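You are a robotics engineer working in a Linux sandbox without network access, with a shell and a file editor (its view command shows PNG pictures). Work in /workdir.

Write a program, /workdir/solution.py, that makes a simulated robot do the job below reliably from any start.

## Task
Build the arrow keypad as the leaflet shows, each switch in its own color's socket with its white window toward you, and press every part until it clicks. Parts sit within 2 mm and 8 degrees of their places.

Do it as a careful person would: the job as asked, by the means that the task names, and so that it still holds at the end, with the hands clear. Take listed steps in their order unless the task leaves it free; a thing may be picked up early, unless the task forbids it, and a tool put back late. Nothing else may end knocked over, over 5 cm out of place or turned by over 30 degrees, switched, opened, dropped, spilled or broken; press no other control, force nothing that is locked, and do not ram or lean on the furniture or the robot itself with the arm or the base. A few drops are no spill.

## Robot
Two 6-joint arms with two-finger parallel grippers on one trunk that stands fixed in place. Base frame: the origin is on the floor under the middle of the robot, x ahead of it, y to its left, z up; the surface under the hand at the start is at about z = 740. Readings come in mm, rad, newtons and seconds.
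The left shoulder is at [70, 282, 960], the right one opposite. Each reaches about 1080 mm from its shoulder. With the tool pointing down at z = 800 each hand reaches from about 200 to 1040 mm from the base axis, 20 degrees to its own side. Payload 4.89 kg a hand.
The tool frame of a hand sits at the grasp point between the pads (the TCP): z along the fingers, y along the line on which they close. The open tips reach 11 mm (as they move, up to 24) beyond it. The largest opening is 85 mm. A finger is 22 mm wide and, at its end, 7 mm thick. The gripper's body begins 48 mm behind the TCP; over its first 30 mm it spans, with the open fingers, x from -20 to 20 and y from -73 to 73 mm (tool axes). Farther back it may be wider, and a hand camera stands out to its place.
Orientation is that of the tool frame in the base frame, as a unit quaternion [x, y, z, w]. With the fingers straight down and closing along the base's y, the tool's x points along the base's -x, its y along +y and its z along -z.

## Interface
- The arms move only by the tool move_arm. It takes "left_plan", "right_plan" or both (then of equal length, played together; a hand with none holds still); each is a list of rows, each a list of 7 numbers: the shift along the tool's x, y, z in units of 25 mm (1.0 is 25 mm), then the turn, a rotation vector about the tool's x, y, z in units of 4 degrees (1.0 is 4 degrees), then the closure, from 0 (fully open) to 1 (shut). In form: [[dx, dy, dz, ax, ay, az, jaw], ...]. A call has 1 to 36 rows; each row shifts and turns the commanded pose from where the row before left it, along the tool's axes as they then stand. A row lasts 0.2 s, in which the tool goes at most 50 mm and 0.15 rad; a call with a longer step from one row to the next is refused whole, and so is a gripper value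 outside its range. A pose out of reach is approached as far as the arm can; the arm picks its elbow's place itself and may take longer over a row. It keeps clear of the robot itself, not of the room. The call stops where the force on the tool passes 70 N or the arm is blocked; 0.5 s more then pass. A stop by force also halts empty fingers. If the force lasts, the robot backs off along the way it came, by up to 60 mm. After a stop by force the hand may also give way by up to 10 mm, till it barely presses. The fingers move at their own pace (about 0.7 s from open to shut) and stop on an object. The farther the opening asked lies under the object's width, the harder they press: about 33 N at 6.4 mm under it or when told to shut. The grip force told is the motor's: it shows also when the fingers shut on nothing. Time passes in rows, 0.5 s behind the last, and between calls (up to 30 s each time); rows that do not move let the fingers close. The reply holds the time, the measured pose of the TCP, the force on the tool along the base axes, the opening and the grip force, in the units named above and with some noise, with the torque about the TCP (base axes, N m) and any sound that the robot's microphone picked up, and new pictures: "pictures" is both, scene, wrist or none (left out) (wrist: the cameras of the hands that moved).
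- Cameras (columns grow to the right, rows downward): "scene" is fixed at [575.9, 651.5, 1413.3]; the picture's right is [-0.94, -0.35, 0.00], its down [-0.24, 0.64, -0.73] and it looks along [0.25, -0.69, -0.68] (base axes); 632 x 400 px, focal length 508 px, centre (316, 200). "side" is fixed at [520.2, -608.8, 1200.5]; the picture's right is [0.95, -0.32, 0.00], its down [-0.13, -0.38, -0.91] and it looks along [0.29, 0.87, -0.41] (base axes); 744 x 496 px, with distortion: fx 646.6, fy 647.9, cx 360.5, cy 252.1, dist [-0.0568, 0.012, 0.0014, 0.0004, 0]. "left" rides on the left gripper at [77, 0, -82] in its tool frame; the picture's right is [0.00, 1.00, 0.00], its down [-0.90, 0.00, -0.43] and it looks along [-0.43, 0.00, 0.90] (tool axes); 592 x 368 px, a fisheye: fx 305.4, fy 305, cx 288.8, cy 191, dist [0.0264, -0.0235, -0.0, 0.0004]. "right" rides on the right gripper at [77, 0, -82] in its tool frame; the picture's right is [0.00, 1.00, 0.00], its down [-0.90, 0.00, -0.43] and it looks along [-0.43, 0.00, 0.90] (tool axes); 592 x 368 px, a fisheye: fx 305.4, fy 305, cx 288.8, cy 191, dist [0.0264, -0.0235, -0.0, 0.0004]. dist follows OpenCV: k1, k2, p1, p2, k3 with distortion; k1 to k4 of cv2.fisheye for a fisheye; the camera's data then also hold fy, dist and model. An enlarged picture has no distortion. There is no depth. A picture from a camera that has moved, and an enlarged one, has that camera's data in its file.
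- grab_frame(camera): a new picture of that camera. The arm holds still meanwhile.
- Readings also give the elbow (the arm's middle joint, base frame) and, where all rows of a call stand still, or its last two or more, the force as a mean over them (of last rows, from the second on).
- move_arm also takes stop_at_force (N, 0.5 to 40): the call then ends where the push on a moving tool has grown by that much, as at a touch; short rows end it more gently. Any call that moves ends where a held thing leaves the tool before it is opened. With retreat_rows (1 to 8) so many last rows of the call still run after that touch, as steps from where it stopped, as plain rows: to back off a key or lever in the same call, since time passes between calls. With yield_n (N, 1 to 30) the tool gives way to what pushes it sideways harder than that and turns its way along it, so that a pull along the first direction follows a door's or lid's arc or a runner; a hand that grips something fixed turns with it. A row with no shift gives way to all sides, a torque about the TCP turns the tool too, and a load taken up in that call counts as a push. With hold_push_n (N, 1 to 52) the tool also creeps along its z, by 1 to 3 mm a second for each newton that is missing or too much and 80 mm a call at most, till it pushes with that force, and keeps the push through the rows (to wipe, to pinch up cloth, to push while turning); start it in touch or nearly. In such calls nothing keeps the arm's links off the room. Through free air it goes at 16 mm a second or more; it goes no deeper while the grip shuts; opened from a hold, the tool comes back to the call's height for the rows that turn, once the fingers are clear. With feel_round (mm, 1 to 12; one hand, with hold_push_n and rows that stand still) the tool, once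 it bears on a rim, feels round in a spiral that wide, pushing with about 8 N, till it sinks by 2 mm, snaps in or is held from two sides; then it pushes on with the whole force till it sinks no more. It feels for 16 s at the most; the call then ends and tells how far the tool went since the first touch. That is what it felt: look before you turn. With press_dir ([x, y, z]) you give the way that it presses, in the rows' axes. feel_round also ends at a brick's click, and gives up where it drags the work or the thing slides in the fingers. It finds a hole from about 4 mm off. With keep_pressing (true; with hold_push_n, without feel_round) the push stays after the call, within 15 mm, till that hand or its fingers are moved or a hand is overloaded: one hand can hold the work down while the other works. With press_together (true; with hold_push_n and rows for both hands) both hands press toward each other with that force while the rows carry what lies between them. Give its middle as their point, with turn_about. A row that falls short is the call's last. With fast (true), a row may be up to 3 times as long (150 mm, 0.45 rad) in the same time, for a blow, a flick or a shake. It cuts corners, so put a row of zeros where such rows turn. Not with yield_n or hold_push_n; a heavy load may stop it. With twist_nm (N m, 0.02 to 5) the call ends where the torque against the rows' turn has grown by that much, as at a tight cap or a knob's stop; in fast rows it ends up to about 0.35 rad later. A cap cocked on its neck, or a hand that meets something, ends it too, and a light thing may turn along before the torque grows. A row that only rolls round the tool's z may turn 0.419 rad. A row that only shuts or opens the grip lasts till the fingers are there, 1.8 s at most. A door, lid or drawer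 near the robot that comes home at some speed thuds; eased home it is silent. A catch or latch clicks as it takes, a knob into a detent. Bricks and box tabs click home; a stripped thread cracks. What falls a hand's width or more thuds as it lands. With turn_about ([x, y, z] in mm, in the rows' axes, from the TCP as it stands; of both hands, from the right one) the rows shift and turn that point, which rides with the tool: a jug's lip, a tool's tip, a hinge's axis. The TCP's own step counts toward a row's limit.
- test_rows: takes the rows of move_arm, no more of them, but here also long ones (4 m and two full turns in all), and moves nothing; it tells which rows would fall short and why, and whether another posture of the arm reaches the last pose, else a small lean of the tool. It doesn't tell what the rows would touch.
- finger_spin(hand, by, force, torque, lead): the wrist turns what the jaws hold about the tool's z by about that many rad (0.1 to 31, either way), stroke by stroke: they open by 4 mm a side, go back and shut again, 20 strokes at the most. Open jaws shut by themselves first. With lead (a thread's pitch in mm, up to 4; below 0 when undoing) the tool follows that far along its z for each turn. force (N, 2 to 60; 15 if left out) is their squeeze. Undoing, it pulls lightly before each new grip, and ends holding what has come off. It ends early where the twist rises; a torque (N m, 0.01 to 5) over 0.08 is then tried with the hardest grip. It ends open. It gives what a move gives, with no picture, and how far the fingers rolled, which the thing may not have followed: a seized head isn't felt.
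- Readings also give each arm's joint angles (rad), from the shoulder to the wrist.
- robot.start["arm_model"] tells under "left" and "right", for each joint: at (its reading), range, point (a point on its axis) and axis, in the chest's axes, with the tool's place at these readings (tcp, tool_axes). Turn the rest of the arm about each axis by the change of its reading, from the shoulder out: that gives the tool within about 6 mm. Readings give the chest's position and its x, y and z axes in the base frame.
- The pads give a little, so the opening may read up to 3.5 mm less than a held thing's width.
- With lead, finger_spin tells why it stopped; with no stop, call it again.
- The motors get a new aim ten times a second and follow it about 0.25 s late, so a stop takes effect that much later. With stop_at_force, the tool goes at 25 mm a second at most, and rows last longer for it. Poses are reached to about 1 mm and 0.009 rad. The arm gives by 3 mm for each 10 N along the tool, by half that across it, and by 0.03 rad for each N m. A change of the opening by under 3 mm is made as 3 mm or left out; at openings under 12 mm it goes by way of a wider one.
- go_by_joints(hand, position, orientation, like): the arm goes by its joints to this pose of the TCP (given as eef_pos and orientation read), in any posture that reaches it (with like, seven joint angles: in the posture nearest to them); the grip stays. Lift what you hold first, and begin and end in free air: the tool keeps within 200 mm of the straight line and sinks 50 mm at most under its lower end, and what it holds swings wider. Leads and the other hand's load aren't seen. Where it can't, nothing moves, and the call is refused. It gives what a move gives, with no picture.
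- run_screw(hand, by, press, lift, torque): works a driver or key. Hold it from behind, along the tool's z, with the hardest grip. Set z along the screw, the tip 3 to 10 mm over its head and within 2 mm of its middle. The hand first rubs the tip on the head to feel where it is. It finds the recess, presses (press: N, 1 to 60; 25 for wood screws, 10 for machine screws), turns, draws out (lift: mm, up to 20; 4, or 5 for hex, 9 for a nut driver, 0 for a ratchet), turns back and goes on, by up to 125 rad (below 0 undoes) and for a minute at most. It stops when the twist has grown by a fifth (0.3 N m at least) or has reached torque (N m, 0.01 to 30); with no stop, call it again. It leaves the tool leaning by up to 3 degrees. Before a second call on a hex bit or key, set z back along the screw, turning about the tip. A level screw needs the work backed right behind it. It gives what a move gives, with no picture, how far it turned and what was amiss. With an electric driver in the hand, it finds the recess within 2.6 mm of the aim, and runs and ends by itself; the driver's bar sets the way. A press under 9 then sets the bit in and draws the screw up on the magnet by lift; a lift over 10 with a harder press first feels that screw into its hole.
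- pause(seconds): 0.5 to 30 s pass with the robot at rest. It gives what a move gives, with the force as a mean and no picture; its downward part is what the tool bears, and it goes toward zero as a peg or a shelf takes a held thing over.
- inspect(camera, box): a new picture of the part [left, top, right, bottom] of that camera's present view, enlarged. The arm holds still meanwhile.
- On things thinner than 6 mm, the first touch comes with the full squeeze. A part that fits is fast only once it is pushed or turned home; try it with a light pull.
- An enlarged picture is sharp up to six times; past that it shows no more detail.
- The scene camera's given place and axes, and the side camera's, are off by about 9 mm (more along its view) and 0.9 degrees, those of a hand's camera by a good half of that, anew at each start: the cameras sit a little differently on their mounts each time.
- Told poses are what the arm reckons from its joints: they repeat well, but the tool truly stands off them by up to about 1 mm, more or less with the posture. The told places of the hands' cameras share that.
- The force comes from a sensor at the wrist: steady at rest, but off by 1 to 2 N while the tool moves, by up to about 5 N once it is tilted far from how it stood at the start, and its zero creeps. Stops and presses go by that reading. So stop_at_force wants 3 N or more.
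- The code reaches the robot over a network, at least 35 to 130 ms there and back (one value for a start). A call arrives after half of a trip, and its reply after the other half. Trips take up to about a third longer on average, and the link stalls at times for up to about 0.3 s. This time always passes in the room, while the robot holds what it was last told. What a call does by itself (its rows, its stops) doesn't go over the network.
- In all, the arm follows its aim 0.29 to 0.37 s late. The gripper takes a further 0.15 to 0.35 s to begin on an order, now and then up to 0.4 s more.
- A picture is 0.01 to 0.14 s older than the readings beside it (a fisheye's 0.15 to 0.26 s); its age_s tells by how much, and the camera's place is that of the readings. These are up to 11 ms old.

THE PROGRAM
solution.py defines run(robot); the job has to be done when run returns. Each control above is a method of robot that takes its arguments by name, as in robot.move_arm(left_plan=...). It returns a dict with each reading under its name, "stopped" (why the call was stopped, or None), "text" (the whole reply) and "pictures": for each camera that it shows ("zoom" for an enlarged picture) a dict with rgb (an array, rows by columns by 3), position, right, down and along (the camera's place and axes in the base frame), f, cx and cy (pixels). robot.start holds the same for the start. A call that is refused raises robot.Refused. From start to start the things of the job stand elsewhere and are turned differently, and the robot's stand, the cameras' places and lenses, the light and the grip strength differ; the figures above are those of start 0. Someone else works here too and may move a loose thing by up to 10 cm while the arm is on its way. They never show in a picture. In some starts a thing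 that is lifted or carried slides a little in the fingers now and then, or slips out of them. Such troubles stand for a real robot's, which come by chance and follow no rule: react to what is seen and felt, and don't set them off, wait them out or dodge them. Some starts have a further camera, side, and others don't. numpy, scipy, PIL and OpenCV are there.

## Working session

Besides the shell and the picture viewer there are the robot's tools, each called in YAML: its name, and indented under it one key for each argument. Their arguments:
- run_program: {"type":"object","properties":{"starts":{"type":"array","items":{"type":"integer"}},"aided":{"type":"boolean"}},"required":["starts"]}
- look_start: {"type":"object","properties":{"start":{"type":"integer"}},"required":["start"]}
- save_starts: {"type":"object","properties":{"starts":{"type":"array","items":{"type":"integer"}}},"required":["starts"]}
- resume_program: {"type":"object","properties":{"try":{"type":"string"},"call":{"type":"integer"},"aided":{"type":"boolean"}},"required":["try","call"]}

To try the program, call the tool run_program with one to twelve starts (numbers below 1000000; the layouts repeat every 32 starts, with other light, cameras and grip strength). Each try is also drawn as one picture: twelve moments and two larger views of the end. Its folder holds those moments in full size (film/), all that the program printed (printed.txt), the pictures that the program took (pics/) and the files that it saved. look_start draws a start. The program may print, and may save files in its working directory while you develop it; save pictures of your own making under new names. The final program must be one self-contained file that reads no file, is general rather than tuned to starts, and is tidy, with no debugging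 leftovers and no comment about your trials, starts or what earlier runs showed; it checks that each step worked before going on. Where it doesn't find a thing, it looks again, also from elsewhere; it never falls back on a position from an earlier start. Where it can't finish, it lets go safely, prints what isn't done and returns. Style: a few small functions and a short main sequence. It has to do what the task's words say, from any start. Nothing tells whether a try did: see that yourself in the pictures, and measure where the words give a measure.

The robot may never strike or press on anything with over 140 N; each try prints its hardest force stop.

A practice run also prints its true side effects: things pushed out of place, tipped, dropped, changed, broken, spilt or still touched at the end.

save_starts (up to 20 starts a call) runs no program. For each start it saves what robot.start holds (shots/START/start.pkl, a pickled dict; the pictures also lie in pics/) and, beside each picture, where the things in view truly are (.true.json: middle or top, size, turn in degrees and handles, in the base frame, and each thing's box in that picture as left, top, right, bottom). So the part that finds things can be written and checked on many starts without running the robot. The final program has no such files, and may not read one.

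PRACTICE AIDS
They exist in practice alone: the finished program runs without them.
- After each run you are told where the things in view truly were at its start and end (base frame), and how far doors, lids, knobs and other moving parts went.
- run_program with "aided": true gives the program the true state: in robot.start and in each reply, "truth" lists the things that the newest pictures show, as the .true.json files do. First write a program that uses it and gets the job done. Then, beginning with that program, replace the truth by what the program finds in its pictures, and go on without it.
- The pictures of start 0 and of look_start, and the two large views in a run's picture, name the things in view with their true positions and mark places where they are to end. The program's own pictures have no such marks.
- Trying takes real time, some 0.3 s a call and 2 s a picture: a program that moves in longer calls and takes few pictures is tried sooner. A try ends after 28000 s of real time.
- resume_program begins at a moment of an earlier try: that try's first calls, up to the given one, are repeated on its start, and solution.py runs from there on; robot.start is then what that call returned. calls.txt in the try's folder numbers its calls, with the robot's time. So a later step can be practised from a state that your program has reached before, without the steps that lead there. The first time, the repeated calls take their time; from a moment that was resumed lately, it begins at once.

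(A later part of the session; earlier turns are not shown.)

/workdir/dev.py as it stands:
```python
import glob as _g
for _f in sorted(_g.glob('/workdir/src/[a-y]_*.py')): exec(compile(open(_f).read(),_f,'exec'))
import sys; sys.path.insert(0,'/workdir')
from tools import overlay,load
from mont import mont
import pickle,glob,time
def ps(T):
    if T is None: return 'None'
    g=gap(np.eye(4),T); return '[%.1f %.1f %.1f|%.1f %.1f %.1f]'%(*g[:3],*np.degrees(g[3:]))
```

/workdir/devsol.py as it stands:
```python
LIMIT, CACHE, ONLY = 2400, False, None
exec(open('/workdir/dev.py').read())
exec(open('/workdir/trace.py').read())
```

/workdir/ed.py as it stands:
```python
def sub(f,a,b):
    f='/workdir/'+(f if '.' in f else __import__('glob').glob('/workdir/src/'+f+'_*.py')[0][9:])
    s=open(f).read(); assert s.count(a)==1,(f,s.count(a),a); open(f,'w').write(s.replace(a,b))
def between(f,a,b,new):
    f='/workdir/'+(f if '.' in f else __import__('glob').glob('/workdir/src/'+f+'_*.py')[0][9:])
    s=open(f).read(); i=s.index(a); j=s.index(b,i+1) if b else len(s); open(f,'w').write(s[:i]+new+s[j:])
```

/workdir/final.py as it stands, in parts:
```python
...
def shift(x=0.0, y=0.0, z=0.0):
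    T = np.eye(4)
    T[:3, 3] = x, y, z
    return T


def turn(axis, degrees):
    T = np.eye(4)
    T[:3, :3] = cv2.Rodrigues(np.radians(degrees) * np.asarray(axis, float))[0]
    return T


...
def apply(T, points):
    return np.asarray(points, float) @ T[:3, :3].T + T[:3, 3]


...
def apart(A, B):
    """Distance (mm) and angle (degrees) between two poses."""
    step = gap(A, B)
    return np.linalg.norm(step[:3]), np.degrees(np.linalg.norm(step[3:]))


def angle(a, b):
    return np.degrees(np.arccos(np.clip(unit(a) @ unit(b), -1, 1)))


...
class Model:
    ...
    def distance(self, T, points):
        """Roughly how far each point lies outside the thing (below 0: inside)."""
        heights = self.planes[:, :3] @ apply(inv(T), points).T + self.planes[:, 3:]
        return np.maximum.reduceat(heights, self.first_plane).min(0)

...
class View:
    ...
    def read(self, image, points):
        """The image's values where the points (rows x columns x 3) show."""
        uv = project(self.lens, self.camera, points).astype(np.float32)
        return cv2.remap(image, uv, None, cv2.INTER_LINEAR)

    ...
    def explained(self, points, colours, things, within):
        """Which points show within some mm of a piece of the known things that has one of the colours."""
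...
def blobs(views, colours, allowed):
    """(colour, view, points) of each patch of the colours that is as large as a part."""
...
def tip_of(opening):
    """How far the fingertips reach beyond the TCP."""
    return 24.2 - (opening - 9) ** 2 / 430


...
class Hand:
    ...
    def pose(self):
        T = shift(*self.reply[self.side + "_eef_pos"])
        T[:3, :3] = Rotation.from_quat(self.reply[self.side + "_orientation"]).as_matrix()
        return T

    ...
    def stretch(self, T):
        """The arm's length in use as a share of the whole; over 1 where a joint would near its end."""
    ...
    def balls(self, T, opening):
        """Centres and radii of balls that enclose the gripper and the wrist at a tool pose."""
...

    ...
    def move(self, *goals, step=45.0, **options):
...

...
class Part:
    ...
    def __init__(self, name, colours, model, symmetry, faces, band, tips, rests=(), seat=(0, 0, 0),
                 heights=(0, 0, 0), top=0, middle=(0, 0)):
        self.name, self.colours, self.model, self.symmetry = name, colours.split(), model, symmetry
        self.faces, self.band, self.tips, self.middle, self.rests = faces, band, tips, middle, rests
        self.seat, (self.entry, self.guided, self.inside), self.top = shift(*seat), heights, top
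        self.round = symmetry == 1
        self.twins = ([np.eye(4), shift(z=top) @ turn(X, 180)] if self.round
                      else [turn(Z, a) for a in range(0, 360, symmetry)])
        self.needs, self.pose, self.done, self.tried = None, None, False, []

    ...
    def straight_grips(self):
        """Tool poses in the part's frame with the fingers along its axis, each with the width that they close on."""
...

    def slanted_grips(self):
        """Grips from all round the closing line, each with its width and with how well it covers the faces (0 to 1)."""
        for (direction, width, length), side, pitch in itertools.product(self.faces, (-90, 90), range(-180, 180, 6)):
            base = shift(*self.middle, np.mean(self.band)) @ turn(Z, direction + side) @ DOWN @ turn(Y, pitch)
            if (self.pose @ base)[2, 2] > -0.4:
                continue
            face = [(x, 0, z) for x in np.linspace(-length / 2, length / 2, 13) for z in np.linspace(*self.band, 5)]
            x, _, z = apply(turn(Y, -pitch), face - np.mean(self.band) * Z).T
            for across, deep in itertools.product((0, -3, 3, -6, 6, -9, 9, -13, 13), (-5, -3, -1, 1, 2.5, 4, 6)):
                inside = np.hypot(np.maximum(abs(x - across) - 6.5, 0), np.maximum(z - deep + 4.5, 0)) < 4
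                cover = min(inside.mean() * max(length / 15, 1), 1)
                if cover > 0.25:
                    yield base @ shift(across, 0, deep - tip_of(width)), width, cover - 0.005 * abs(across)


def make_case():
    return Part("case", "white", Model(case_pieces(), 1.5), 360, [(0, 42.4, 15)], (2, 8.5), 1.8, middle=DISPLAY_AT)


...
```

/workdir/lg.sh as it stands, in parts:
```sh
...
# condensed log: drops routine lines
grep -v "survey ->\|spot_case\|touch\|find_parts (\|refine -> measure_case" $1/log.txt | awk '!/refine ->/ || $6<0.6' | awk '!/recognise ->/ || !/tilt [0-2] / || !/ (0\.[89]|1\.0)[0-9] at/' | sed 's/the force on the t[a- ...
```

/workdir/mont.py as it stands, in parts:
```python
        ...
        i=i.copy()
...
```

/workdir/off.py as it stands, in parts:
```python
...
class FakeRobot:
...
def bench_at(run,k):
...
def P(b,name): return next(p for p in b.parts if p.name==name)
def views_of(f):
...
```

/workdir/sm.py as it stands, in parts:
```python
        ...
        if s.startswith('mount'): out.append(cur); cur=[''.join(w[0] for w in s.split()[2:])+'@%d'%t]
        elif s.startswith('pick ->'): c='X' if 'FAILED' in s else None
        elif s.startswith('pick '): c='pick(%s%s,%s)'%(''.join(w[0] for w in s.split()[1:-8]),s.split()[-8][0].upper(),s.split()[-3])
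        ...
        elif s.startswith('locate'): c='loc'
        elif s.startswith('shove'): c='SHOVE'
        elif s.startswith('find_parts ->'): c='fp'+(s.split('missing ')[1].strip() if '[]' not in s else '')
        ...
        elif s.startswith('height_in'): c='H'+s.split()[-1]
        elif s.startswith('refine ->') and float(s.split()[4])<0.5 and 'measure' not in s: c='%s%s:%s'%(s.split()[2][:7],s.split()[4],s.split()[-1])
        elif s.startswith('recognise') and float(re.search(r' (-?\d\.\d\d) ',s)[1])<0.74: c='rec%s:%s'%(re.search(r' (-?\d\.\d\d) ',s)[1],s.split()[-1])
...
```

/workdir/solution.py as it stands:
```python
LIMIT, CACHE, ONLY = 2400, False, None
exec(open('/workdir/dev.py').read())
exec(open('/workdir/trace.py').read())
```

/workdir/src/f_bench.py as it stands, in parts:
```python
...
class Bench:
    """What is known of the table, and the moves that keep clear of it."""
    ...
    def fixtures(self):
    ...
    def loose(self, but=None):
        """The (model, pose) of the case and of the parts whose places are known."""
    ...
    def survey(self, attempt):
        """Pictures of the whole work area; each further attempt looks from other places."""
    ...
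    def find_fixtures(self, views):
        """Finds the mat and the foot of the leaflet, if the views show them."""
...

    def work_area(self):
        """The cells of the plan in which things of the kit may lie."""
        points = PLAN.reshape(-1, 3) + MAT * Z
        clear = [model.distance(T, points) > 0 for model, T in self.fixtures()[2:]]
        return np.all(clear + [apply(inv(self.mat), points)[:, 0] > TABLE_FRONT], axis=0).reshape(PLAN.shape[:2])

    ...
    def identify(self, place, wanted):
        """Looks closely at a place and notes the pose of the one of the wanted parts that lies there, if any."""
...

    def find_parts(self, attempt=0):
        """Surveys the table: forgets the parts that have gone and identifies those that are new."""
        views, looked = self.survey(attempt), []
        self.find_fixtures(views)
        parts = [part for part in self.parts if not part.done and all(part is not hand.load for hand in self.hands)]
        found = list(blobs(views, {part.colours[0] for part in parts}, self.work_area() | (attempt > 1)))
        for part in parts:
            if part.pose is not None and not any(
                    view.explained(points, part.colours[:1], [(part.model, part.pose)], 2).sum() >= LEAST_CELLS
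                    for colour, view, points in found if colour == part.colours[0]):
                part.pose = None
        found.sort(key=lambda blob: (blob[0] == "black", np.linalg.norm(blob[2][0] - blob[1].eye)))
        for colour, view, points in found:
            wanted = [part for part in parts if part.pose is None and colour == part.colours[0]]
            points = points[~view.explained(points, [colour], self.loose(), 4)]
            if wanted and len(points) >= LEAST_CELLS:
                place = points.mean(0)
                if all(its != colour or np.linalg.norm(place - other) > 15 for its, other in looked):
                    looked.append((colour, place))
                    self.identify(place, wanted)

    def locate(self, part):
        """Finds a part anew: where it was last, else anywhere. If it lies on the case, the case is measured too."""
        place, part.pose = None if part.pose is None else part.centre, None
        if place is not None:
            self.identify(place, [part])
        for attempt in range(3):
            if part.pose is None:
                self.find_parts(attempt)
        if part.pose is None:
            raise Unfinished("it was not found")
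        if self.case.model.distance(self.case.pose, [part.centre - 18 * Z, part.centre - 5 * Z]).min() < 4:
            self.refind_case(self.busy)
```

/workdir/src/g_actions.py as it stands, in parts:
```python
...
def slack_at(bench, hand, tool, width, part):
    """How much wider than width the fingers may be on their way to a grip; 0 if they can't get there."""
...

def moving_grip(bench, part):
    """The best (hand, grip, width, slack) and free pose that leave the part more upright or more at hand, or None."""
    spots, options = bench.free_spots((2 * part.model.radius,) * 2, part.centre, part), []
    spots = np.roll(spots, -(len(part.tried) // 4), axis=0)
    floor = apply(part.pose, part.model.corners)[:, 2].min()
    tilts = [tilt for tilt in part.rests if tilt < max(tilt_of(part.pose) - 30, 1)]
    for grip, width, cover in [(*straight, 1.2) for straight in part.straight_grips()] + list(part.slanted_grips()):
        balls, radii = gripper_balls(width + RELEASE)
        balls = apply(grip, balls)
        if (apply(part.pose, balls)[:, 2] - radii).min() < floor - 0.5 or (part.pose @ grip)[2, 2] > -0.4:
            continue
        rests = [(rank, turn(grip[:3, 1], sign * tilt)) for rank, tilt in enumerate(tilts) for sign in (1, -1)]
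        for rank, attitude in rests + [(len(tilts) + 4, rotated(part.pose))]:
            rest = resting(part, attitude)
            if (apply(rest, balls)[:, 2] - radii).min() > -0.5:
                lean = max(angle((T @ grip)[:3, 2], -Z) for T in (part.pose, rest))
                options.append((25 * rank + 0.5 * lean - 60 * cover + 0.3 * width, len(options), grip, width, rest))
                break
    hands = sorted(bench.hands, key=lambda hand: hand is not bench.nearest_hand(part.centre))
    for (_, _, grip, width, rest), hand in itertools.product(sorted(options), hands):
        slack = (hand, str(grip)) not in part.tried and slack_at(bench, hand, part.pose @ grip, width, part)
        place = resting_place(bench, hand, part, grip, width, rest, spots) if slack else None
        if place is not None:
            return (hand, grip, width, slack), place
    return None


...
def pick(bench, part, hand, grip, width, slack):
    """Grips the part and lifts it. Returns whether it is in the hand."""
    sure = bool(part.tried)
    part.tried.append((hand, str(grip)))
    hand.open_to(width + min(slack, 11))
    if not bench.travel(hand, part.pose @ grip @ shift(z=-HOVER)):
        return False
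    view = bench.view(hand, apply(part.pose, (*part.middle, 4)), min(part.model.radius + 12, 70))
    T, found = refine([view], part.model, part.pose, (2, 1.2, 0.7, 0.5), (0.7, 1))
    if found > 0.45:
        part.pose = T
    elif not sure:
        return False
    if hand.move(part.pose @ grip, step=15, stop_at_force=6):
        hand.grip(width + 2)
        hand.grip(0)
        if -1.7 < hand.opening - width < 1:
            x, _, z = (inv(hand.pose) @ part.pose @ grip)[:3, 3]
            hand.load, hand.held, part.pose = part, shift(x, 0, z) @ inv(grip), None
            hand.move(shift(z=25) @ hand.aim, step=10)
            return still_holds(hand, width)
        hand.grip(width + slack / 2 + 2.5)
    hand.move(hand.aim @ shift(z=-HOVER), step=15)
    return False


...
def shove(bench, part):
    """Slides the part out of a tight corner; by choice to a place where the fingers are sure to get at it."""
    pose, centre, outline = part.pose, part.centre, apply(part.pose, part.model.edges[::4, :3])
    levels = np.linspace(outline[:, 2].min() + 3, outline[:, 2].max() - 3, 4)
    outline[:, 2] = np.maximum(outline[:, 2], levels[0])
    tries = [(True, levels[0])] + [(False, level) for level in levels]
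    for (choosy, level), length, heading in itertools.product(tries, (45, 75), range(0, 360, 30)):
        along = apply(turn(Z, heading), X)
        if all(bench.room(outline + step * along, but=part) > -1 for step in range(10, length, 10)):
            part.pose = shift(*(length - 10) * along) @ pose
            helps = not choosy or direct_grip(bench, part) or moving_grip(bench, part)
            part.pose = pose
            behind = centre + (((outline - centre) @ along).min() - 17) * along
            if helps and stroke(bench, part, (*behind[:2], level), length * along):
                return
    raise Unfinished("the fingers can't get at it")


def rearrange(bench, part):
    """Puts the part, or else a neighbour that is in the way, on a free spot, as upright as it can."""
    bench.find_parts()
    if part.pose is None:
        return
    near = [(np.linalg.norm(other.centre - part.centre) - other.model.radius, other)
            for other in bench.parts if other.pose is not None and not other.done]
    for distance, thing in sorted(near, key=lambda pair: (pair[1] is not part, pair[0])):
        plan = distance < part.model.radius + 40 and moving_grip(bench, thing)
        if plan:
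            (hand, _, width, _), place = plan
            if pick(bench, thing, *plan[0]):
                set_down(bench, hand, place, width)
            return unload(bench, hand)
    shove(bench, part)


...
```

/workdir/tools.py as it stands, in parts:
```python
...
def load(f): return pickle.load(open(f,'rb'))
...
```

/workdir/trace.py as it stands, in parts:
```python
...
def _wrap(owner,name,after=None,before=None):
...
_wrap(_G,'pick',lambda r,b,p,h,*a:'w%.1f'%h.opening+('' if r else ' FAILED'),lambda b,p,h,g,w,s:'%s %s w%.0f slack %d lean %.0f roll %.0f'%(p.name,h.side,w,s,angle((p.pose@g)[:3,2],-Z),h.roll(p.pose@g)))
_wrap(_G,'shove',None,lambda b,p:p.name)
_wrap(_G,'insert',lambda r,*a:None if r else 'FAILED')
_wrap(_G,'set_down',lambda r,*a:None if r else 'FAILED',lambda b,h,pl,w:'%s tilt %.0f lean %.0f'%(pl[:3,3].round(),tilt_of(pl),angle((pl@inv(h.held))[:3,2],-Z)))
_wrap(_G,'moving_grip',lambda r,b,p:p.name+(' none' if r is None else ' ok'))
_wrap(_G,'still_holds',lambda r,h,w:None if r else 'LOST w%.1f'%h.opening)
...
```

```bash
cd /workdir && awk '/==== red switch/{f=1} f' runs/021_start52/log.txt | grep -v "survey ->" | sed 's/the force on the t[a-z]*/force/; s/play -> //; s/refine -> //' | cut -c1-140 | head -50
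```

```text
 486 mount ==== red switch
 486  find_parts ()
 504  find_parts -> mat [856.3 -23.9 750.0|-0.0 -0.0 -0.2] leaflet [153.7 0.3 -10.0|0.0 0.0 0.2] missing []
 506  moving_grip -> red switch none
 506  shove red switch
 507   moving_grip -> red switch ok
 507   moving_grip -> red switch ok
 509   moving_grip -> red switch ok
 511   moving_grip -> red switch none
 513   moving_grip -> red switch none
 513   moving_grip -> red switch ok
 514   moving_grip -> red switch ok
 514   moving_grip -> red switch ok
 515   moving_grip -> red switch ok
 525   stroke l [6] w0.0 F[-1  0  0] at [941. 221. 783.] miss 0.7  
 527   stroke l [10] w0.0 F[-1  0  0] at [964. 182. 782.] miss 0.4  
 528   stroke l [] w0.0 F[-1  0 -1] at [964. 181. 818.] miss 0.2  
 528  locate red switch
 534   recognise -> red switch 0.83 at [1001.  173.  751.] tilt 120 yaw -133 of 1 k044
 534  find_parts ()
 560   recognise -> red switch 0.03 at [851. -17. 754.] tilt 0 yaw 0 of 1 k046
 568   recognise -> red switch 0.03 at [882. -18. 754.] tilt 0 yaw 0 of 1 k047
 568  find_parts -> mat [856.2 -23.6 750.0|-0.0 -0.0 -0.2] leaflet [153.8 -2.0 -10.0|0.0 0.0 0.2] missing ['red switch']
 568  locate red switch
 568   find_parts (0,)
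 594    recognise -> red switch 0.03 at [850. -17. 754.] tilt 0 yaw 0 of 1 k049
 594   find_parts -> mat [856.1 -23.5 750.0|0.0 -0.0 -0.2] leaflet [153.9 1.9 -10.0|-0.0 0.0 0.2] missing ['red switch']
 594   find_parts (1,)
 621    recognise -> red switch 0.03 at [852.  24. 754.] tilt 0 yaw 0 of 1 k051
 628    recognise -> red switch 0.03 at [885.  20. 754.] tilt 0 yaw 0 of 1 k052
 628   find_parts -> mat [856.9 -19.6 750.0|-0.0 -0.0 -0.3] leaflet [153.1 -1.5 -10.0|0.0 0.0 0.3] missing ['red switch']
 628   find_parts (2,)
 658    recognise -> red switch 0.03 at [849.  -1. 754.] tilt 0 yaw 0 of 1 k054
 667    recognise -> red switch 0.38 at [890. 568. 746.] tilt 36 yaw 90 of 1 k055
 676    recognise -> red switch 0.03 at [869.  -4. 754.] tilt 0 yaw 0 of 1 k056
 687    recognise -> red switch 0.76 at [1056. -159.  780.] tilt 56 yaw -179 of 1 k057
 687   find_parts -> mat [855.6 -23.1 750.0|0.0 -0.0 -0.1] leaflet [152.4 -2.6 -10.0|-0.0 0.0 0.1] missing []
 687  find_parts ()
 716   recognise -> red switch 0.03 at [851. -18. 754.] tilt 0 yaw 0 of 1 k059
 716  find_parts -> mat [856.2 -23.9 750.0|0.0 -0.0 -0.2] leaflet [151.8 0.3 -10.0|-0.0 0.0 0.2] missing ['red switch']
 716  locate red switch
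 716   find_parts (0,)
 743    recognise -> red switch 0.03 at [852.  12. 754.] tilt 0 yaw 0 of 1 k061
 749    recognise -> red switch 0.03 at [851. -17. 754.] tilt 0 yaw 0 of 1 k062
 754    recognise -> red switch 0.03 at [883. -18. 754.] tilt 0 yaw 0 of 1 k063
 754   find_parts -> mat [856.1 -23.7 750.0|-0.0 -0.0 -0.1] leaflet [153.9 2.1 -10.0|0.0 0.0 0.1] missing ['red switch']
 754   find_parts (1,)
 780    recognise -> red switch 0.03 at [851.  24. 754.] tilt 0 yaw 0 of 1 k065
 787    recognise -> red switch 0.03 at [1009.  174.  747.] tilt 0 yaw 0 of 1 k066
 787   find_parts -> mat [856.8 -19.7 750.0|-0.0 -0.0 -0.3] leaflet [153.2 -1.4 -10.0|0.0 0.0 0.3] missing ['red switch']
```

```bash
cd /workdir && ls runs/021_start52/k04*.jpg; python3 - <<'E'
import cv2,glob
from mont import mont
fs=[glob.glob('runs/021_start52/k%03d_*.jpg'%k)[0] for k in (43,45)]
ims=[cv2.imread(f) for f in fs]
a=cv2.imread(glob.glob('runs/021_start52/k044_*.jpg')[0]); b=cv2.imread(glob.glob('runs/021_start52/k057_*.jpg')[0])
import numpy as np
W=max(i.shape[1] for i in ims+[a,b])
def pad(i): return np.pad(i,((0,0),(0,W-i.shape[1]),(0,0)))
im=np.vstack([pad(i) for i in ims+[a,b]]); print(im.shape)
cv2.imwrite('v/a.png',cv2.resize(im,None,fx=.8,fy=.8))
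E
```

```text
runs/021_start52/k040_sight_case.jpg
runs/021_start52/k041_sight_case.jpg
runs/021_start52/k042_looks_seated.jpg
runs/021_start52/k043_survey.jpg
runs/021_start52/k044_rec_red_switch.jpg
runs/021_start52/k045_survey.jpg
runs/021_start52/k046_rec_red_switch.jpg
runs/021_start52/k047_rec_red_switch.jpg
runs/021_start52/k048_survey.jpg
runs/021_start52/k049_rec_red_switch.jpg
(1556, 1920, 3)
```

View /workdir/v/a.png

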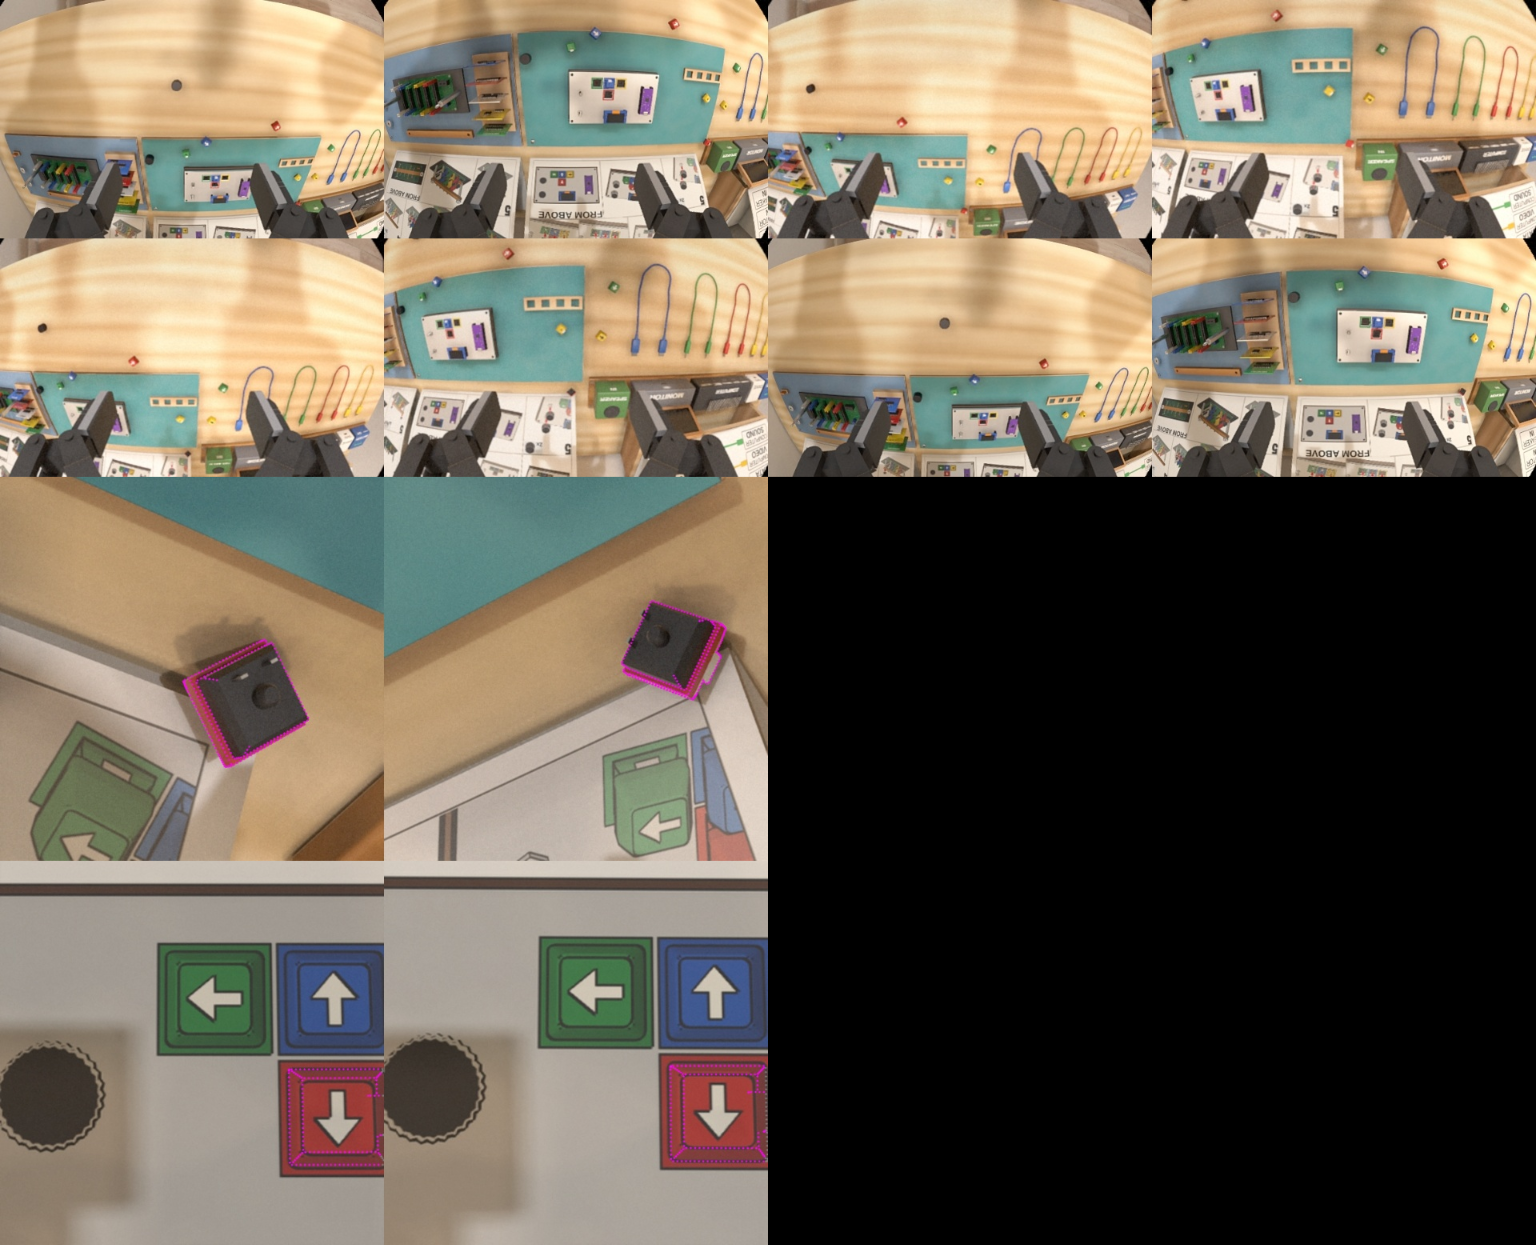

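```bash
cd /workdir && grep "recognise -> red switch" runs/021_start52/log.txt | head -2; cat > t1.py <<'E'
exec(open('off.py').read())
run='runs/021_start52'
b=bench_at(run,42); p=P(b,'red switch')
S=pickle.load(open(glob.glob(run+'/state_*.pkl')[0],'rb'))
for q,T in zip(b.parts,S['parts']): q.pose=T if q.name not in('display','controller','blue switch') else None
print(ps(inv(b.mat)@p.pose),ps(b.mat))
h=b.hands[0]
import collections
rows=[]
for grip,width,cover in [(*s,1.2) for s in p.straight_grips()]+list(p.slanted_grips()):
    T=p.pose@grip
    c,r=h.balls(T,width+5)
    d=[(m.distance(M,c)-r) for m,M in b.fixtures()+b.loose(p)]
    least=[x.min() for x in d]; i=int(np.argmin(least)); j=d[i].argmin()
    rows.append((min(least),h.stretch(T),angle(T[:3,2],-Z),i,apply(inv(T),c[j]).round(),apply(inv(b.mat),c[j]).round(),r[j],cover,T[:3,2].round(2),T[:3,0].round(2),slack_at(b,h,T,width,p) if min(least)>0 else -1))
rows.sort(key=lambda r:-r[0])
seen=set()
for r in rows:
    k=(str(r[8]),str(r[9]))
    if k in seen: continue
    seen.add(k); print('%.1f st%.2f lean%.0f obj%d'%r[:4],*r[4:7],'%.2f'%r[7],*r[8:])
    if len(seen)>16: break
E
python3 t1.py
```

```text
 293  recognise -> red switch 0.95 at [968. 196. 760.] tilt 0 yaw 161 of 1 k020
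 534   recognise -> red switch 0.83 at [1001.  173.  751.] tilt 120 yaw -133 of 1 k044
[111.4 219.8 8.8|0.0 -0.0 161.1] [856.1 -23.5 750.0|0.0 -0.0 -0.1]
3.2 st1.02 lean24 obj2 [ 0. 10. 24.] [101. 220.  10.] 0.8 0.26 [ 0.13  0.38 -0.91] [-0.3  -0.86 -0.41] 0
3.2 st1.02 lean24 obj2 [ -0. -10.  24.] [101. 220.  10.] 0.8 0.26 [ 0.13  0.38 -0.91] [0.3  0.86 0.41] 0
3.0 st2.00 lean60 obj2 [ -5. -10.  24.] [100. 219.  10.] 0.8 0.25 [ 0.28  0.82 -0.5 ] [0.16 0.47 0.87] 0
3.0 st1.02 lean12 obj2 [-8. 10. 24.] [100. 218.   8.] 0.8 0.21 [ 0.07  0.2  -0.98] [-0.32 -0.92 -0.21] 0
3.0 st1.02 lean12 obj2 [  8. -10.  24.] [100. 218.   8.] 0.8 0.21 [ 0.07  0.2  -0.98] [0.32 0.92 0.21] 0
2.9 st1.02 lean30 obj2 [ 5. 10. 24.] [100. 218.   9.] 0.8 0.31 [ 0.16  0.47 -0.87] [-0.28 -0.82 -0.5 ] 0
2.9 st1.02 lean30 obj2 [ -5. -10.  24.] [100. 218.   9.] 0.8 0.31 [ 0.16  0.47 -0.87] [0.28 0.82 0.5 ] 0
2.8 st1.02 lean18 obj2 [-8. 10. 24.] [100. 218.   8.] 0.8 0.21 [ 0.1   0.29 -0.95] [-0.31 -0.9  -0.31] 0
2.8 st1.02 lean18 obj2 [  8. -10.  24.] [100. 218.   8.] 0.8 0.21 [ 0.1   0.29 -0.95] [0.31 0.9  0.31] 0
2.8 st1.03 lean6 obj2 [-6. 11. 24.] [100. 221.  10.] 0.8 0.22 [-0.03 -0.1  -0.99] [-0.32 -0.94  0.1 ] 0
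2.7 st1.02 lean36 obj2 [ 5. 10. 24.] [100. 218.   8.] 0.8 0.34 [ 0.19  0.56 -0.81] [-0.26 -0.76 -0.59] 0
2.7 st1.02 lean36 obj2 [ -5. -10.  24.] [100. 218.   8.] 0.8 0.34 [ 0.19  0.56 -0.81] [0.26 0.76 0.59] 0
2.5 st1.02 lean0 obj2 [-3. 10. 24.] [101. 220.   9.] 0.8 0.39 [-0.  0. -1.] [-0.33 -0.95 -0.  ] 0
2.4 st1.02 lean6 obj2 [ 6. 11. 24.] [100. 223.   9.] 0.8 0.35 [ 0.03  0.1  -0.99] [-0.32 -0.94 -0.1 ] 0
2.4 st1.02 lean42 obj2 [ 3. 10. 24.] [101. 221.   9.] 0.8 0.37 [ 0.22  0.63 -0.74] [-0.24 -0.7  -0.67] 0
2.4 st1.02 lean42 obj2 [ -3. -10.  24.] [101. 221.   9.] 0.8 0.37 [ 0.22  0.63 -0.74] [0.24 0.7  0.67] 0
2.2 st1.02 lean48 obj2 [10. 11. 22.] [100. 223.   9.] 0.8 0.22 [ 0.24  0.7  -0.67] [-0.22 -0.63 -0.74] 0
```

```bash
cd /workdir && cat > t3.py <<'E'
exec(open('off.py').read())
import json
for n in range(32):
    b=Bench(FakeRobot(n)); T={}
    for g in glob.glob('shots/%d/pics/*.true.json'%n):
        d=json.load(open(g))
        for t in (d if isinstance(d,list) else d.get('things',d)): T[t['name']+str(t['centre'][:2])]=t
    far=[]
    for k,t in T.items():
        if re.search('module|key|knob',k) and 'leaflet' not in k:
            s=min(h.stretch(shift(*t['centre'][:2],t['centre'][2]+24)@turn(Z,a)@DOWN) for h in b.hands for a in(0,90))
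            if s>0.95: far.append('%s %.2f'%(t['name'][:12],s))
    print(n,b.hands[0].shoulder.round(),far)
E
python3 t3.py
```

```text
0 [ 60. 420. 960.] ['red key swit 0.97', 'green key sw 1.02', 'knurled knob 0.97']
1 [ 60. 420. 960.] ['red key swit 1.05', 'blue keycap 0.97', 'red keycap 1.03']
2 [ 60. 420. 960.] []
3 [ 60. 420. 960.] []
4 [ 60. 420. 960.] ['green key sw 1.00']
5 [ 60. 420. 960.] ['red key swit 1.03', 'green key sw 0.96', 'knurled knob 0.97']
6 [ 60. 420. 960.] ['blue keycap 0.96']
7 [ 60. 420. 960.] []
8 [ 60. 420. 960.] ['keypad case 0.98', 'purple contr 1.00', 'display modu 1.00', 'yellow keyca 1.08']
9 [ 60. 420. 960.] []
10 [ 60. 420. 960.] ['red keycap 1.06']
11 [ 60. 420. 960.] []
12 [ 60. 420. 960.] ['display modu 0.98', 'blue keycap 1.01', 'red keycap 1.04']
13 [ 60. 420. 960.] []
14 [ 60. 420. 960.] ['blue key swi 0.99', 'red keycap 0.98']
15 [ 60. 420. 960.] ['purple contr 1.02', 'red key swit 0.97', 'yellow key s 1.03', 'red keycap 0.99', 'yellow keyca 1.03']
16 [ 60. 420. 960.] ['green key sw 0.99', 'knurled knob 1.00']
17 [ 60. 420. 960.] []
18 [ 60. 420. 960.] ['knurled knob 0.98']
19 [ 60. 420. 960.] []
20 [ 60. 420. 960.] ['keypad case 0.97', 'purple contr 1.11', 'red key swit 1.02']
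21 [ 60. 420. 960.] ['yellow key s 0.97']
22 [ 60. 420. 960.] ['display modu 0.97', 'green key sw 0.96', 'yellow keyca 0.98', 'knurled knob 0.96']
23 [ 60. 420. 960.] ['blue keycap 0.95']
24 [ 60. 420. 960.] ['knurled knob 0.96']
25 [ 60. 420. 960.] ['blue keycap 1.01', 'yellow keyca 0.97', 'knurled knob 0.96']
26 [ 60. 420. 960.] ['display modu 1.02', 'blue key swi 1.02', 'yellow key s 0.98', 'red keycap 1.00']
27 [ 60. 420. 960.] []
28 [ 60. 420. 960.] []
29 [ 60. 420. 960.] []
30 [ 60. 420. 960.] ['yellow key s 0.95', 'green keycap 0.96']
31 [ 60. 420. 960.] ['purple contr 1.01', 'blue key swi 1.00']
```

```bash
cd /workdir && for s in 44 49 60; do grep -B4 -A7 "pick [lr] \[6\].*STOP" runs/021_start$s/log.txt | grep -v "survey ->" | sed 's/the force on the t[a-z]*/force/; s/play -> //; s/refine -> //' | cut -c1-130; echo; done; grep -B3 -A3 "pick -> .*FAILED" runs/021_start{35,54,56}/log.txt | cut -d: -f2- | cut -c1-150 | sed 's/runs.021_start..\/log.txt//' | head -40
```

```text
1133  find_parts -> mat [805.6 30.7 750.0|0.0 -0.0 -0.1] leaflet [170.4 -2.6 -10.0|-0.0 0.0 -1.9] missing []
1133  moving_grip -> green keycap ok
1133  pick green keycap left w18 slack 18 lean 32 roll 7
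1141   pick found 0.72 d[-0.0 -0.3 0.3|-1.3 -0.2 -0.1] k099
1143   pick l [6] w28.9 F[-2 -1  2] at [656. 243. 767.] miss 1.7 STOP: 5 : force 
1144  pick -> w28.3 FAILED
1144  locate green keycap
1151   recognise -> green keycap 0.75 at [670. 242. 748.] tilt 104 yaw 165 of 1 k100
1151  find_parts ()
1169  find_parts -> mat [805.7 31.2 750.0|-0.0 -0.0 -0.1] leaflet [170.3 -1.0 -10.0|0.0 0.0 -1.9] missing []
1170  moving_grip -> green keycap ok

 514  find_parts -> mat [707.2 77.1 750.0|0.0 0.0 -0.1] leaflet [172.8 1.2 -10.0|-0.0 -0.0 -0.9] missing []
 515  moving_grip -> red switch ok
 515  pick red switch left w16 slack 18 lean 33 roll 1
 520   pick found 0.94 d[-0.1 0.2 -0.0|0.1 -0.0 -0.0] k035
 522   pick l [6] w26.4 F[-1 -1  1] at [561. 290. 766.] miss 1.7 STOP: 5 : force 
 523  pick -> w26.4 FAILED
 523  locate red switch
 534   recognise -> red switch 0.85 at [573. 289. 748.] tilt 75 yaw -1 of 1 k036
 534  find_parts ()
 552  find_parts -> mat [707.3 77.7 750.0|0.0 0.0 -0.1] leaflet [172.7 -1.5 -10.0|-0.0 -0.0 -0.9] missing []
 553  moving_grip -> red switch ok

 540  find_parts -> mat [605.7 -18.6 750.0|0.0 -0.0 -0.1] leaflet [162.3 2.8 -10.0|-0.0 0.0 -0.9] missing []
 540  moving_grip -> blue switch ok
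 540  pick blue switch left w16 slack 18 lean 33 roll 45
 548   pick found 0.00 d[0.0 0.0 0.0|0.0 0.0 -0.0] k043
 550   pick l [6] w27.1 F[-1  0  1] at [645. 145. 776.] miss 1.2 STOP: 5 : force 
 551  pick -> w26.9 FAILED
 551  locate blue switch
 560   recognise -> blue switch 0.44 at [642. 105. 778.] tilt 75 yaw -123 of 1 k044
 573   recognise -> blue switch 0.03 at [652. 136. 759.] tilt 0 yaw 0 of 1 k045
 573   find_parts (0,)
 605    recognise -> blue switch 0.95 at [624.  94. 758.] tilt 75 yaw -144 of 1 k047

- 425 mount ==== display
- 425  pick display right w26 slack 18 lean 0 roll -86
- 436   refine -> pick found 0.94 d[0.0 -0.1 0.2|0.1 0.1 0.1] k021
 443  pick -> w37.1 FAILED
- 443  locate display
- 451   recognise -> display 1.00 at [ 694. -305.  757.] tilt 0 yaw 84 of 1 k022
- 451  pick display right w26 slack 18 lean 0 roll 94
--
- 556  moving_grip -> blue switch ok
- 556  pick blue switch right w16 slack 18 lean 0 roll -154
- 560   refine -> pick found 0.41 d[0.2 0.0 -0.1|0.0 -0.2 -0.1] k035
 560  pick -> w27.2 FAILED
- 560  locate blue switch
- 571   recognise -> blue switch 0.86 at [694.  42. 750.] tilt 0 yaw -89 of 1 k036
- 571  pick blue switch right w16 slack 18 lean 0 roll 26
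--
- 311 mount ==== display
- 311  pick display left w26 slack 18 lean 0 roll -87
- 315   refine -> pick found 0.93 d[-0.1 0.1 0.4|0.0 0.3 0.1] k023
 322  pick -> w37.6 FAILED
- 322  locate display
- 328   recognise -> display 1.01 at [897. 109. 757.] tilt 0 yaw 75 of 1 k024
- 328  pick display left w26 slack 18 lean 0 roll 93
--
- 284 mount ==== display
- 284  pick display left w26 slack 18 lean 0 roll 55
- 288   refine -> pick found 0.96 d[0.0 -0.1 0.1|0.1 -0.1 0.1] k021
 294  pick -> w38.0 FAILED
- 294  locate display
- 300   recognise -> display 0.03 at [656. -20. 754.] tilt 0 yaw 0 of 1 k022
- 300   find_parts (0,)
```

```bash
cd /workdir && ls runs/021_start35 | grep -v '^k[0-9]' ; head -3 runs/021_start35/calls.txt | cut -c1-250; grep -A12 "==== display" runs/021_start56/log.txt | cut -c1-130 | tail -7;  grep "recognise -> display" runs/021_start56/log.txt | cut -c1-130
```

```text
calls.txt
film
film.png
log.txt
printed.txt
solution.py
state_241ba659fb.pkl
1 3.9 s move_arm
2 6.6 s move_arm
3 6.7 s grab_frame
 300   find_parts (0,)
 313    survey -> 4 views k023
 331    recognise -> display 0.95 at [ 673. -108.  756.] tilt 0 yaw -83 of 1 k024
 332   find_parts -> mat [756.7 77.3 750.0|0.0 -0.0 0.0] leaflet [161.3 -1.4 -10.0|-0.0 0.0 -0.0] missing []
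 332  pick display left w26 slack 18 lean 0 roll -128
 340   refine -> pick found 0.98 d[-0.3 0.5 -0.4|-0.1 0.1 0.2] k025
 346  pick -> w26.0
 144  recognise -> display 0.95 at [656. -20. 756.] tilt 0 yaw -81 of 3 k007
 300   recognise -> display 0.03 at [656. -20. 754.] tilt 0 yaw 0 of 1 k022
 331    recognise -> display 0.95 at [ 673. -108.  756.] tilt 0 yaw -83 of 1 k024
```

```bash
cd /workdir && cat > e1.py <<'E'
from ed import *
between('e','    def slanted_grips','def make_case','''    def slanted_grips(self, cants):
        """Grips from all round the closing line, with that line canted against the faces by each of the cants (degrees).

        Each comes with its width and with how well it covers the faces (0 to 1).
        """
        for (direction, width, length), side, pitch, cant in itertools.product(self.faces, (-90, 90), range(-180, 180, 6), cants):
            base = shift(*self.middle, np.mean(self.band)) @ turn(Z, direction + side) @ DOWN @ turn(Y, pitch) @ turn(X, cant)
            if (self.pose @ base)[2, 2] > -0.4:
                continue
            face = [(x, 0, z) for x in np.linspace(-length / 2, length / 2, 13) for z in np.linspace(*self.band, 5)]
            x, _, z = apply(turn(Y, -pitch), face - np.mean(self.band) * Z).T
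            z = z + width / 2 * np.sin(np.radians(abs(cant)))
            for across, deep in itertools.product((0, -3, 3, -6, 6, -9, 9, -13, 13), (-5, -3, -1, 1, 2.5, 4, 6)):
                inside = np.hypot(np.maximum(abs(x - across) - 6.5, 0), np.maximum(z - deep + 4.5, 0)) < 4
                cover = min(inside.mean() * max(length / 15, 1), 1)
                if cover > 0.25:
                    yield base @ shift(across, 0, deep - tip_of(width)), width, cover - 0.005 * abs(across)


''')
sub('g','def moving_grip(bench, part):','def moving_grip(bench, part, cants=(0,)):')
sub('g','list(part.slanted_grips())','list(part.slanted_grips(cants))')
sub('g','plan = distance < part.model.radius + 40 and moving_grip(bench, thing)','plan = distance < part.model.radius + 40 and moving_grip(bench, thing, cants)')
sub('g','''    for distance, thing in sorted(near, key=lambda pair: (pair[1] is not part, pair[0])):
''','''    near.sort(key=lambda pair: (pair[1] is not part, pair[0]))
    for cants, (distance, thing) in itertools.product(((0,), (-8, 8), (-15, 15)), near):
''')
sub('g','itertools.product(tries, (45, 75), range(0, 360, 30))','itertools.product(tries, (45, 75), (180, 150, 210, 120, 240, 90, 270))')
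sub('f','''    def work_area(self):
        """The cells of the plan in which things of the kit may lie."""
''','''    def work_area(self, wide=False):
        """The cells of the plan in which things of the kit may lie; wide: among the neighbouring things too."""
''')
sub('f','for model, T in self.fixtures()[2:]]\n        return np.all','for model, T in self.fixtures()[2 + wide:]]\n        return np.all')
between('f','    def find_parts','    def locate','''    def find_parts(self, attempt=0):
        """Surveys the table, identifies the parts that are new, and forgets those that have gone."""
        views, looked, doubted = self.survey(attempt), [], []
        self.find_fixtures(views)
        parts = [part for part in self.parts if not part.done and all(part is not hand.load for hand in self.hands)]
        found = list(blobs(views, {part.colours[0] for part in parts} | {"black"}, self.work_area(attempt > 1)))
        for part in parts:
            if part.pose is not None and not any(
                    view.explained(points, part.colours[:1], [(part.model, part.pose)], 2).sum() >= LEAST_CELLS
                    for colour, view, points in found if colour == part.colours[0]):
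                doubted.append((part, part.centre))
                part.pose = None
        for part, place in doubted:
            self.identify(place, [part])
        found.sort(key=lambda blob: (blob[0] == "black", np.linalg.norm(blob[2][0] - blob[1].eye)))
        for colour, view, points in found:
            wanted = [part for part in parts if part.pose is None
                      and (colour == part.colours[0] or (attempt and colour == "black" in part.model.colours))]
            points = points[~view.explained(points, [colour], self.loose(), 4)]
            if wanted and len(points) >= LEAST_CELLS:
                place = points.mean(0)
                if all(its != colour or np.linalg.norm(place - other) > 15 for its, other in looked):
                    looked.append((colour, place))
                    self.identify(place, wanted)

''')
sub('e','self.needs, self.pose, self.done, self.tried = None, None, False, []','self.needs = self.pose = None\n        self.done, self.unseen, self.tried = False, False, []')
sub('g','    sure = bool(part.tried)\n','')
sub('g','''    if found > 0.45:
        part.pose = T
    elif not sure:
        return False
    if hand.move(part.pose @ grip, step=15, stop_at_force=6):
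''','''    part.unseen = found < 0.45 and not part.unseen
    if part.unseen:
        return False
    if found > 0.45:
        part.pose = T
    hand.move(part.pose @ grip, step=15, stop_at_force=6)
    if apart(hand.pose, part.pose @ grip)[0] < 2.5:
''')
sub('trace.py',"_wrap(_G,'shove'","_wrap(Hand,'grip',lambda r,h,o:'closed w%.1f'%h.opening if o==0 else None)\n_wrap(_G,'shove'")
sub('trace.py',"lambda r,b,p:p.name+(' none'","lambda r,b,p,*a:p.name+str(a)+(' none'")
E
python3 e1.py; cat > t1.py <<'E'
exec(open('off.py').read())
run='runs/021_start52'
b=bench_at(run,42); p=P(b,'red switch')
S=pickle.load(open(glob.glob(run+'/state_*.pkl')[0],'rb'))
for q,T in zip(b.parts,S['parts']): q.pose=T if q.name not in('display','controller','blue switch') else None
def show(b,p):
  for c in ((0,),(-8,8),(-15,15)):
    t=time.time(); m=moving_grip(b,p,c); print(c,m and (m[0][0].side,m[0][2:],ps(m[0][1]),(p.pose@m[0][1])[:3,2].round(2),m[0][0].stretch(p.pose@m[0][1]),ps(m[1])),time.time()-t)
show(b,p)
V,items,extra=views_of(glob.glob(run+'/k044*.pkl')[0]); p.pose=items[0][1]; show(b,p)
b.travel=lambda h,g:(print('travel',h.side,ps(g)),True)[1]
for h in b.hands: h.move=lambda g,**k:(print('move',ps(g)),True)[1]
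try: shove(b,p)
except Unfinished as e: print(e)
b=bench_at('runs/019_start23',10); p=P(b,'green keycap')
for q in b.parts:
    if q is not p and 'knob' not in q.name: q.pose=None
show(b,p)
E
python3 t1.py
```

```text
(0,) None 1.3376307487487793
(-8, 8) ('left', (15.6, 18), '[3.0 9.0 22.6|-123.1 -123.1 8.6]', array([ 0.13, -0.05, -0.99]), np.float64(0.9767469464129679), '[646.0 114.0 748.3|0.0 0.0 90.0]') 1.218810796737671
(-15, 15) ('left', (15.6, 18), '[4.7 11.1 20.0|-115.8 -117.4 9.2]', array([ 0.21, -0.18, -0.96]), np.float64(0.9423117498763953), '[646.0 114.0 748.3|0.0 0.0 120.0]') 0.8380534648895264
(0,) None 0.3535454273223877
(-8, 8) ('left', (15.6, 12), '[15.6 -3.2 -17.7|-7.9 -18.0 -1.3]', array([ 0.65,  0.13, -0.75]), np.float64(0.9161058718554957), '[753.6 0.7 760.8|91.6 -119.8 85.9]') 0.562126636505127
(-15, 15) ('left', (15.6, 5), '[10.7 -6.0 -18.6|-14.5 -35.8 -4.7]', array([ 0.38,  0.24, -0.9 ]), np.float64(0.975569007308216), '[754.0 0.9 760.8|53.5 -129.7 74.9]') 0.7009556293487549
the fingers can't get at it
(0,) None 0.548987865447998
(-8, 8) None 0.9806046485900879
(-15, 15) ('left', (18, 8), '[5.2 2.6 23.2|-108.5 -113.2 -3.0]', array([ 0.4 , -0.65, -0.65]), np.float64(0.599561981739318), '[660.2 -105.8 758.8|-10.2 -51.6 -91.0]') 1.1404380798339844
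```

```bash
cd /workdir && python3 - <<'E'
from ed import *
sub('f','''if part.pose is None
                      and (colour == part.colours[0] or (attempt and colour == "black" in part.model.colours))]''','''if part.pose is None
                      and (colour == part.colours[0] or (colour == "black" and attempt > 0))]''')
sub('sm.py',"        elif s.startswith('shove')","        elif s.startswith('grip ->'): last=s.split()[-1]\n        elif s.startswith('shove')")
sub('sm.py',"c='X' if 'FAILED' in s else None","c='X'+last if 'FAILED' in s else None; last=''")
sub('sm.py',"t0=0\n","t0=0; last=''\n")
E
sed -i 's/2400/2200/' solution.py; cp solution.py devsol.py
```

```text
(no output)
```

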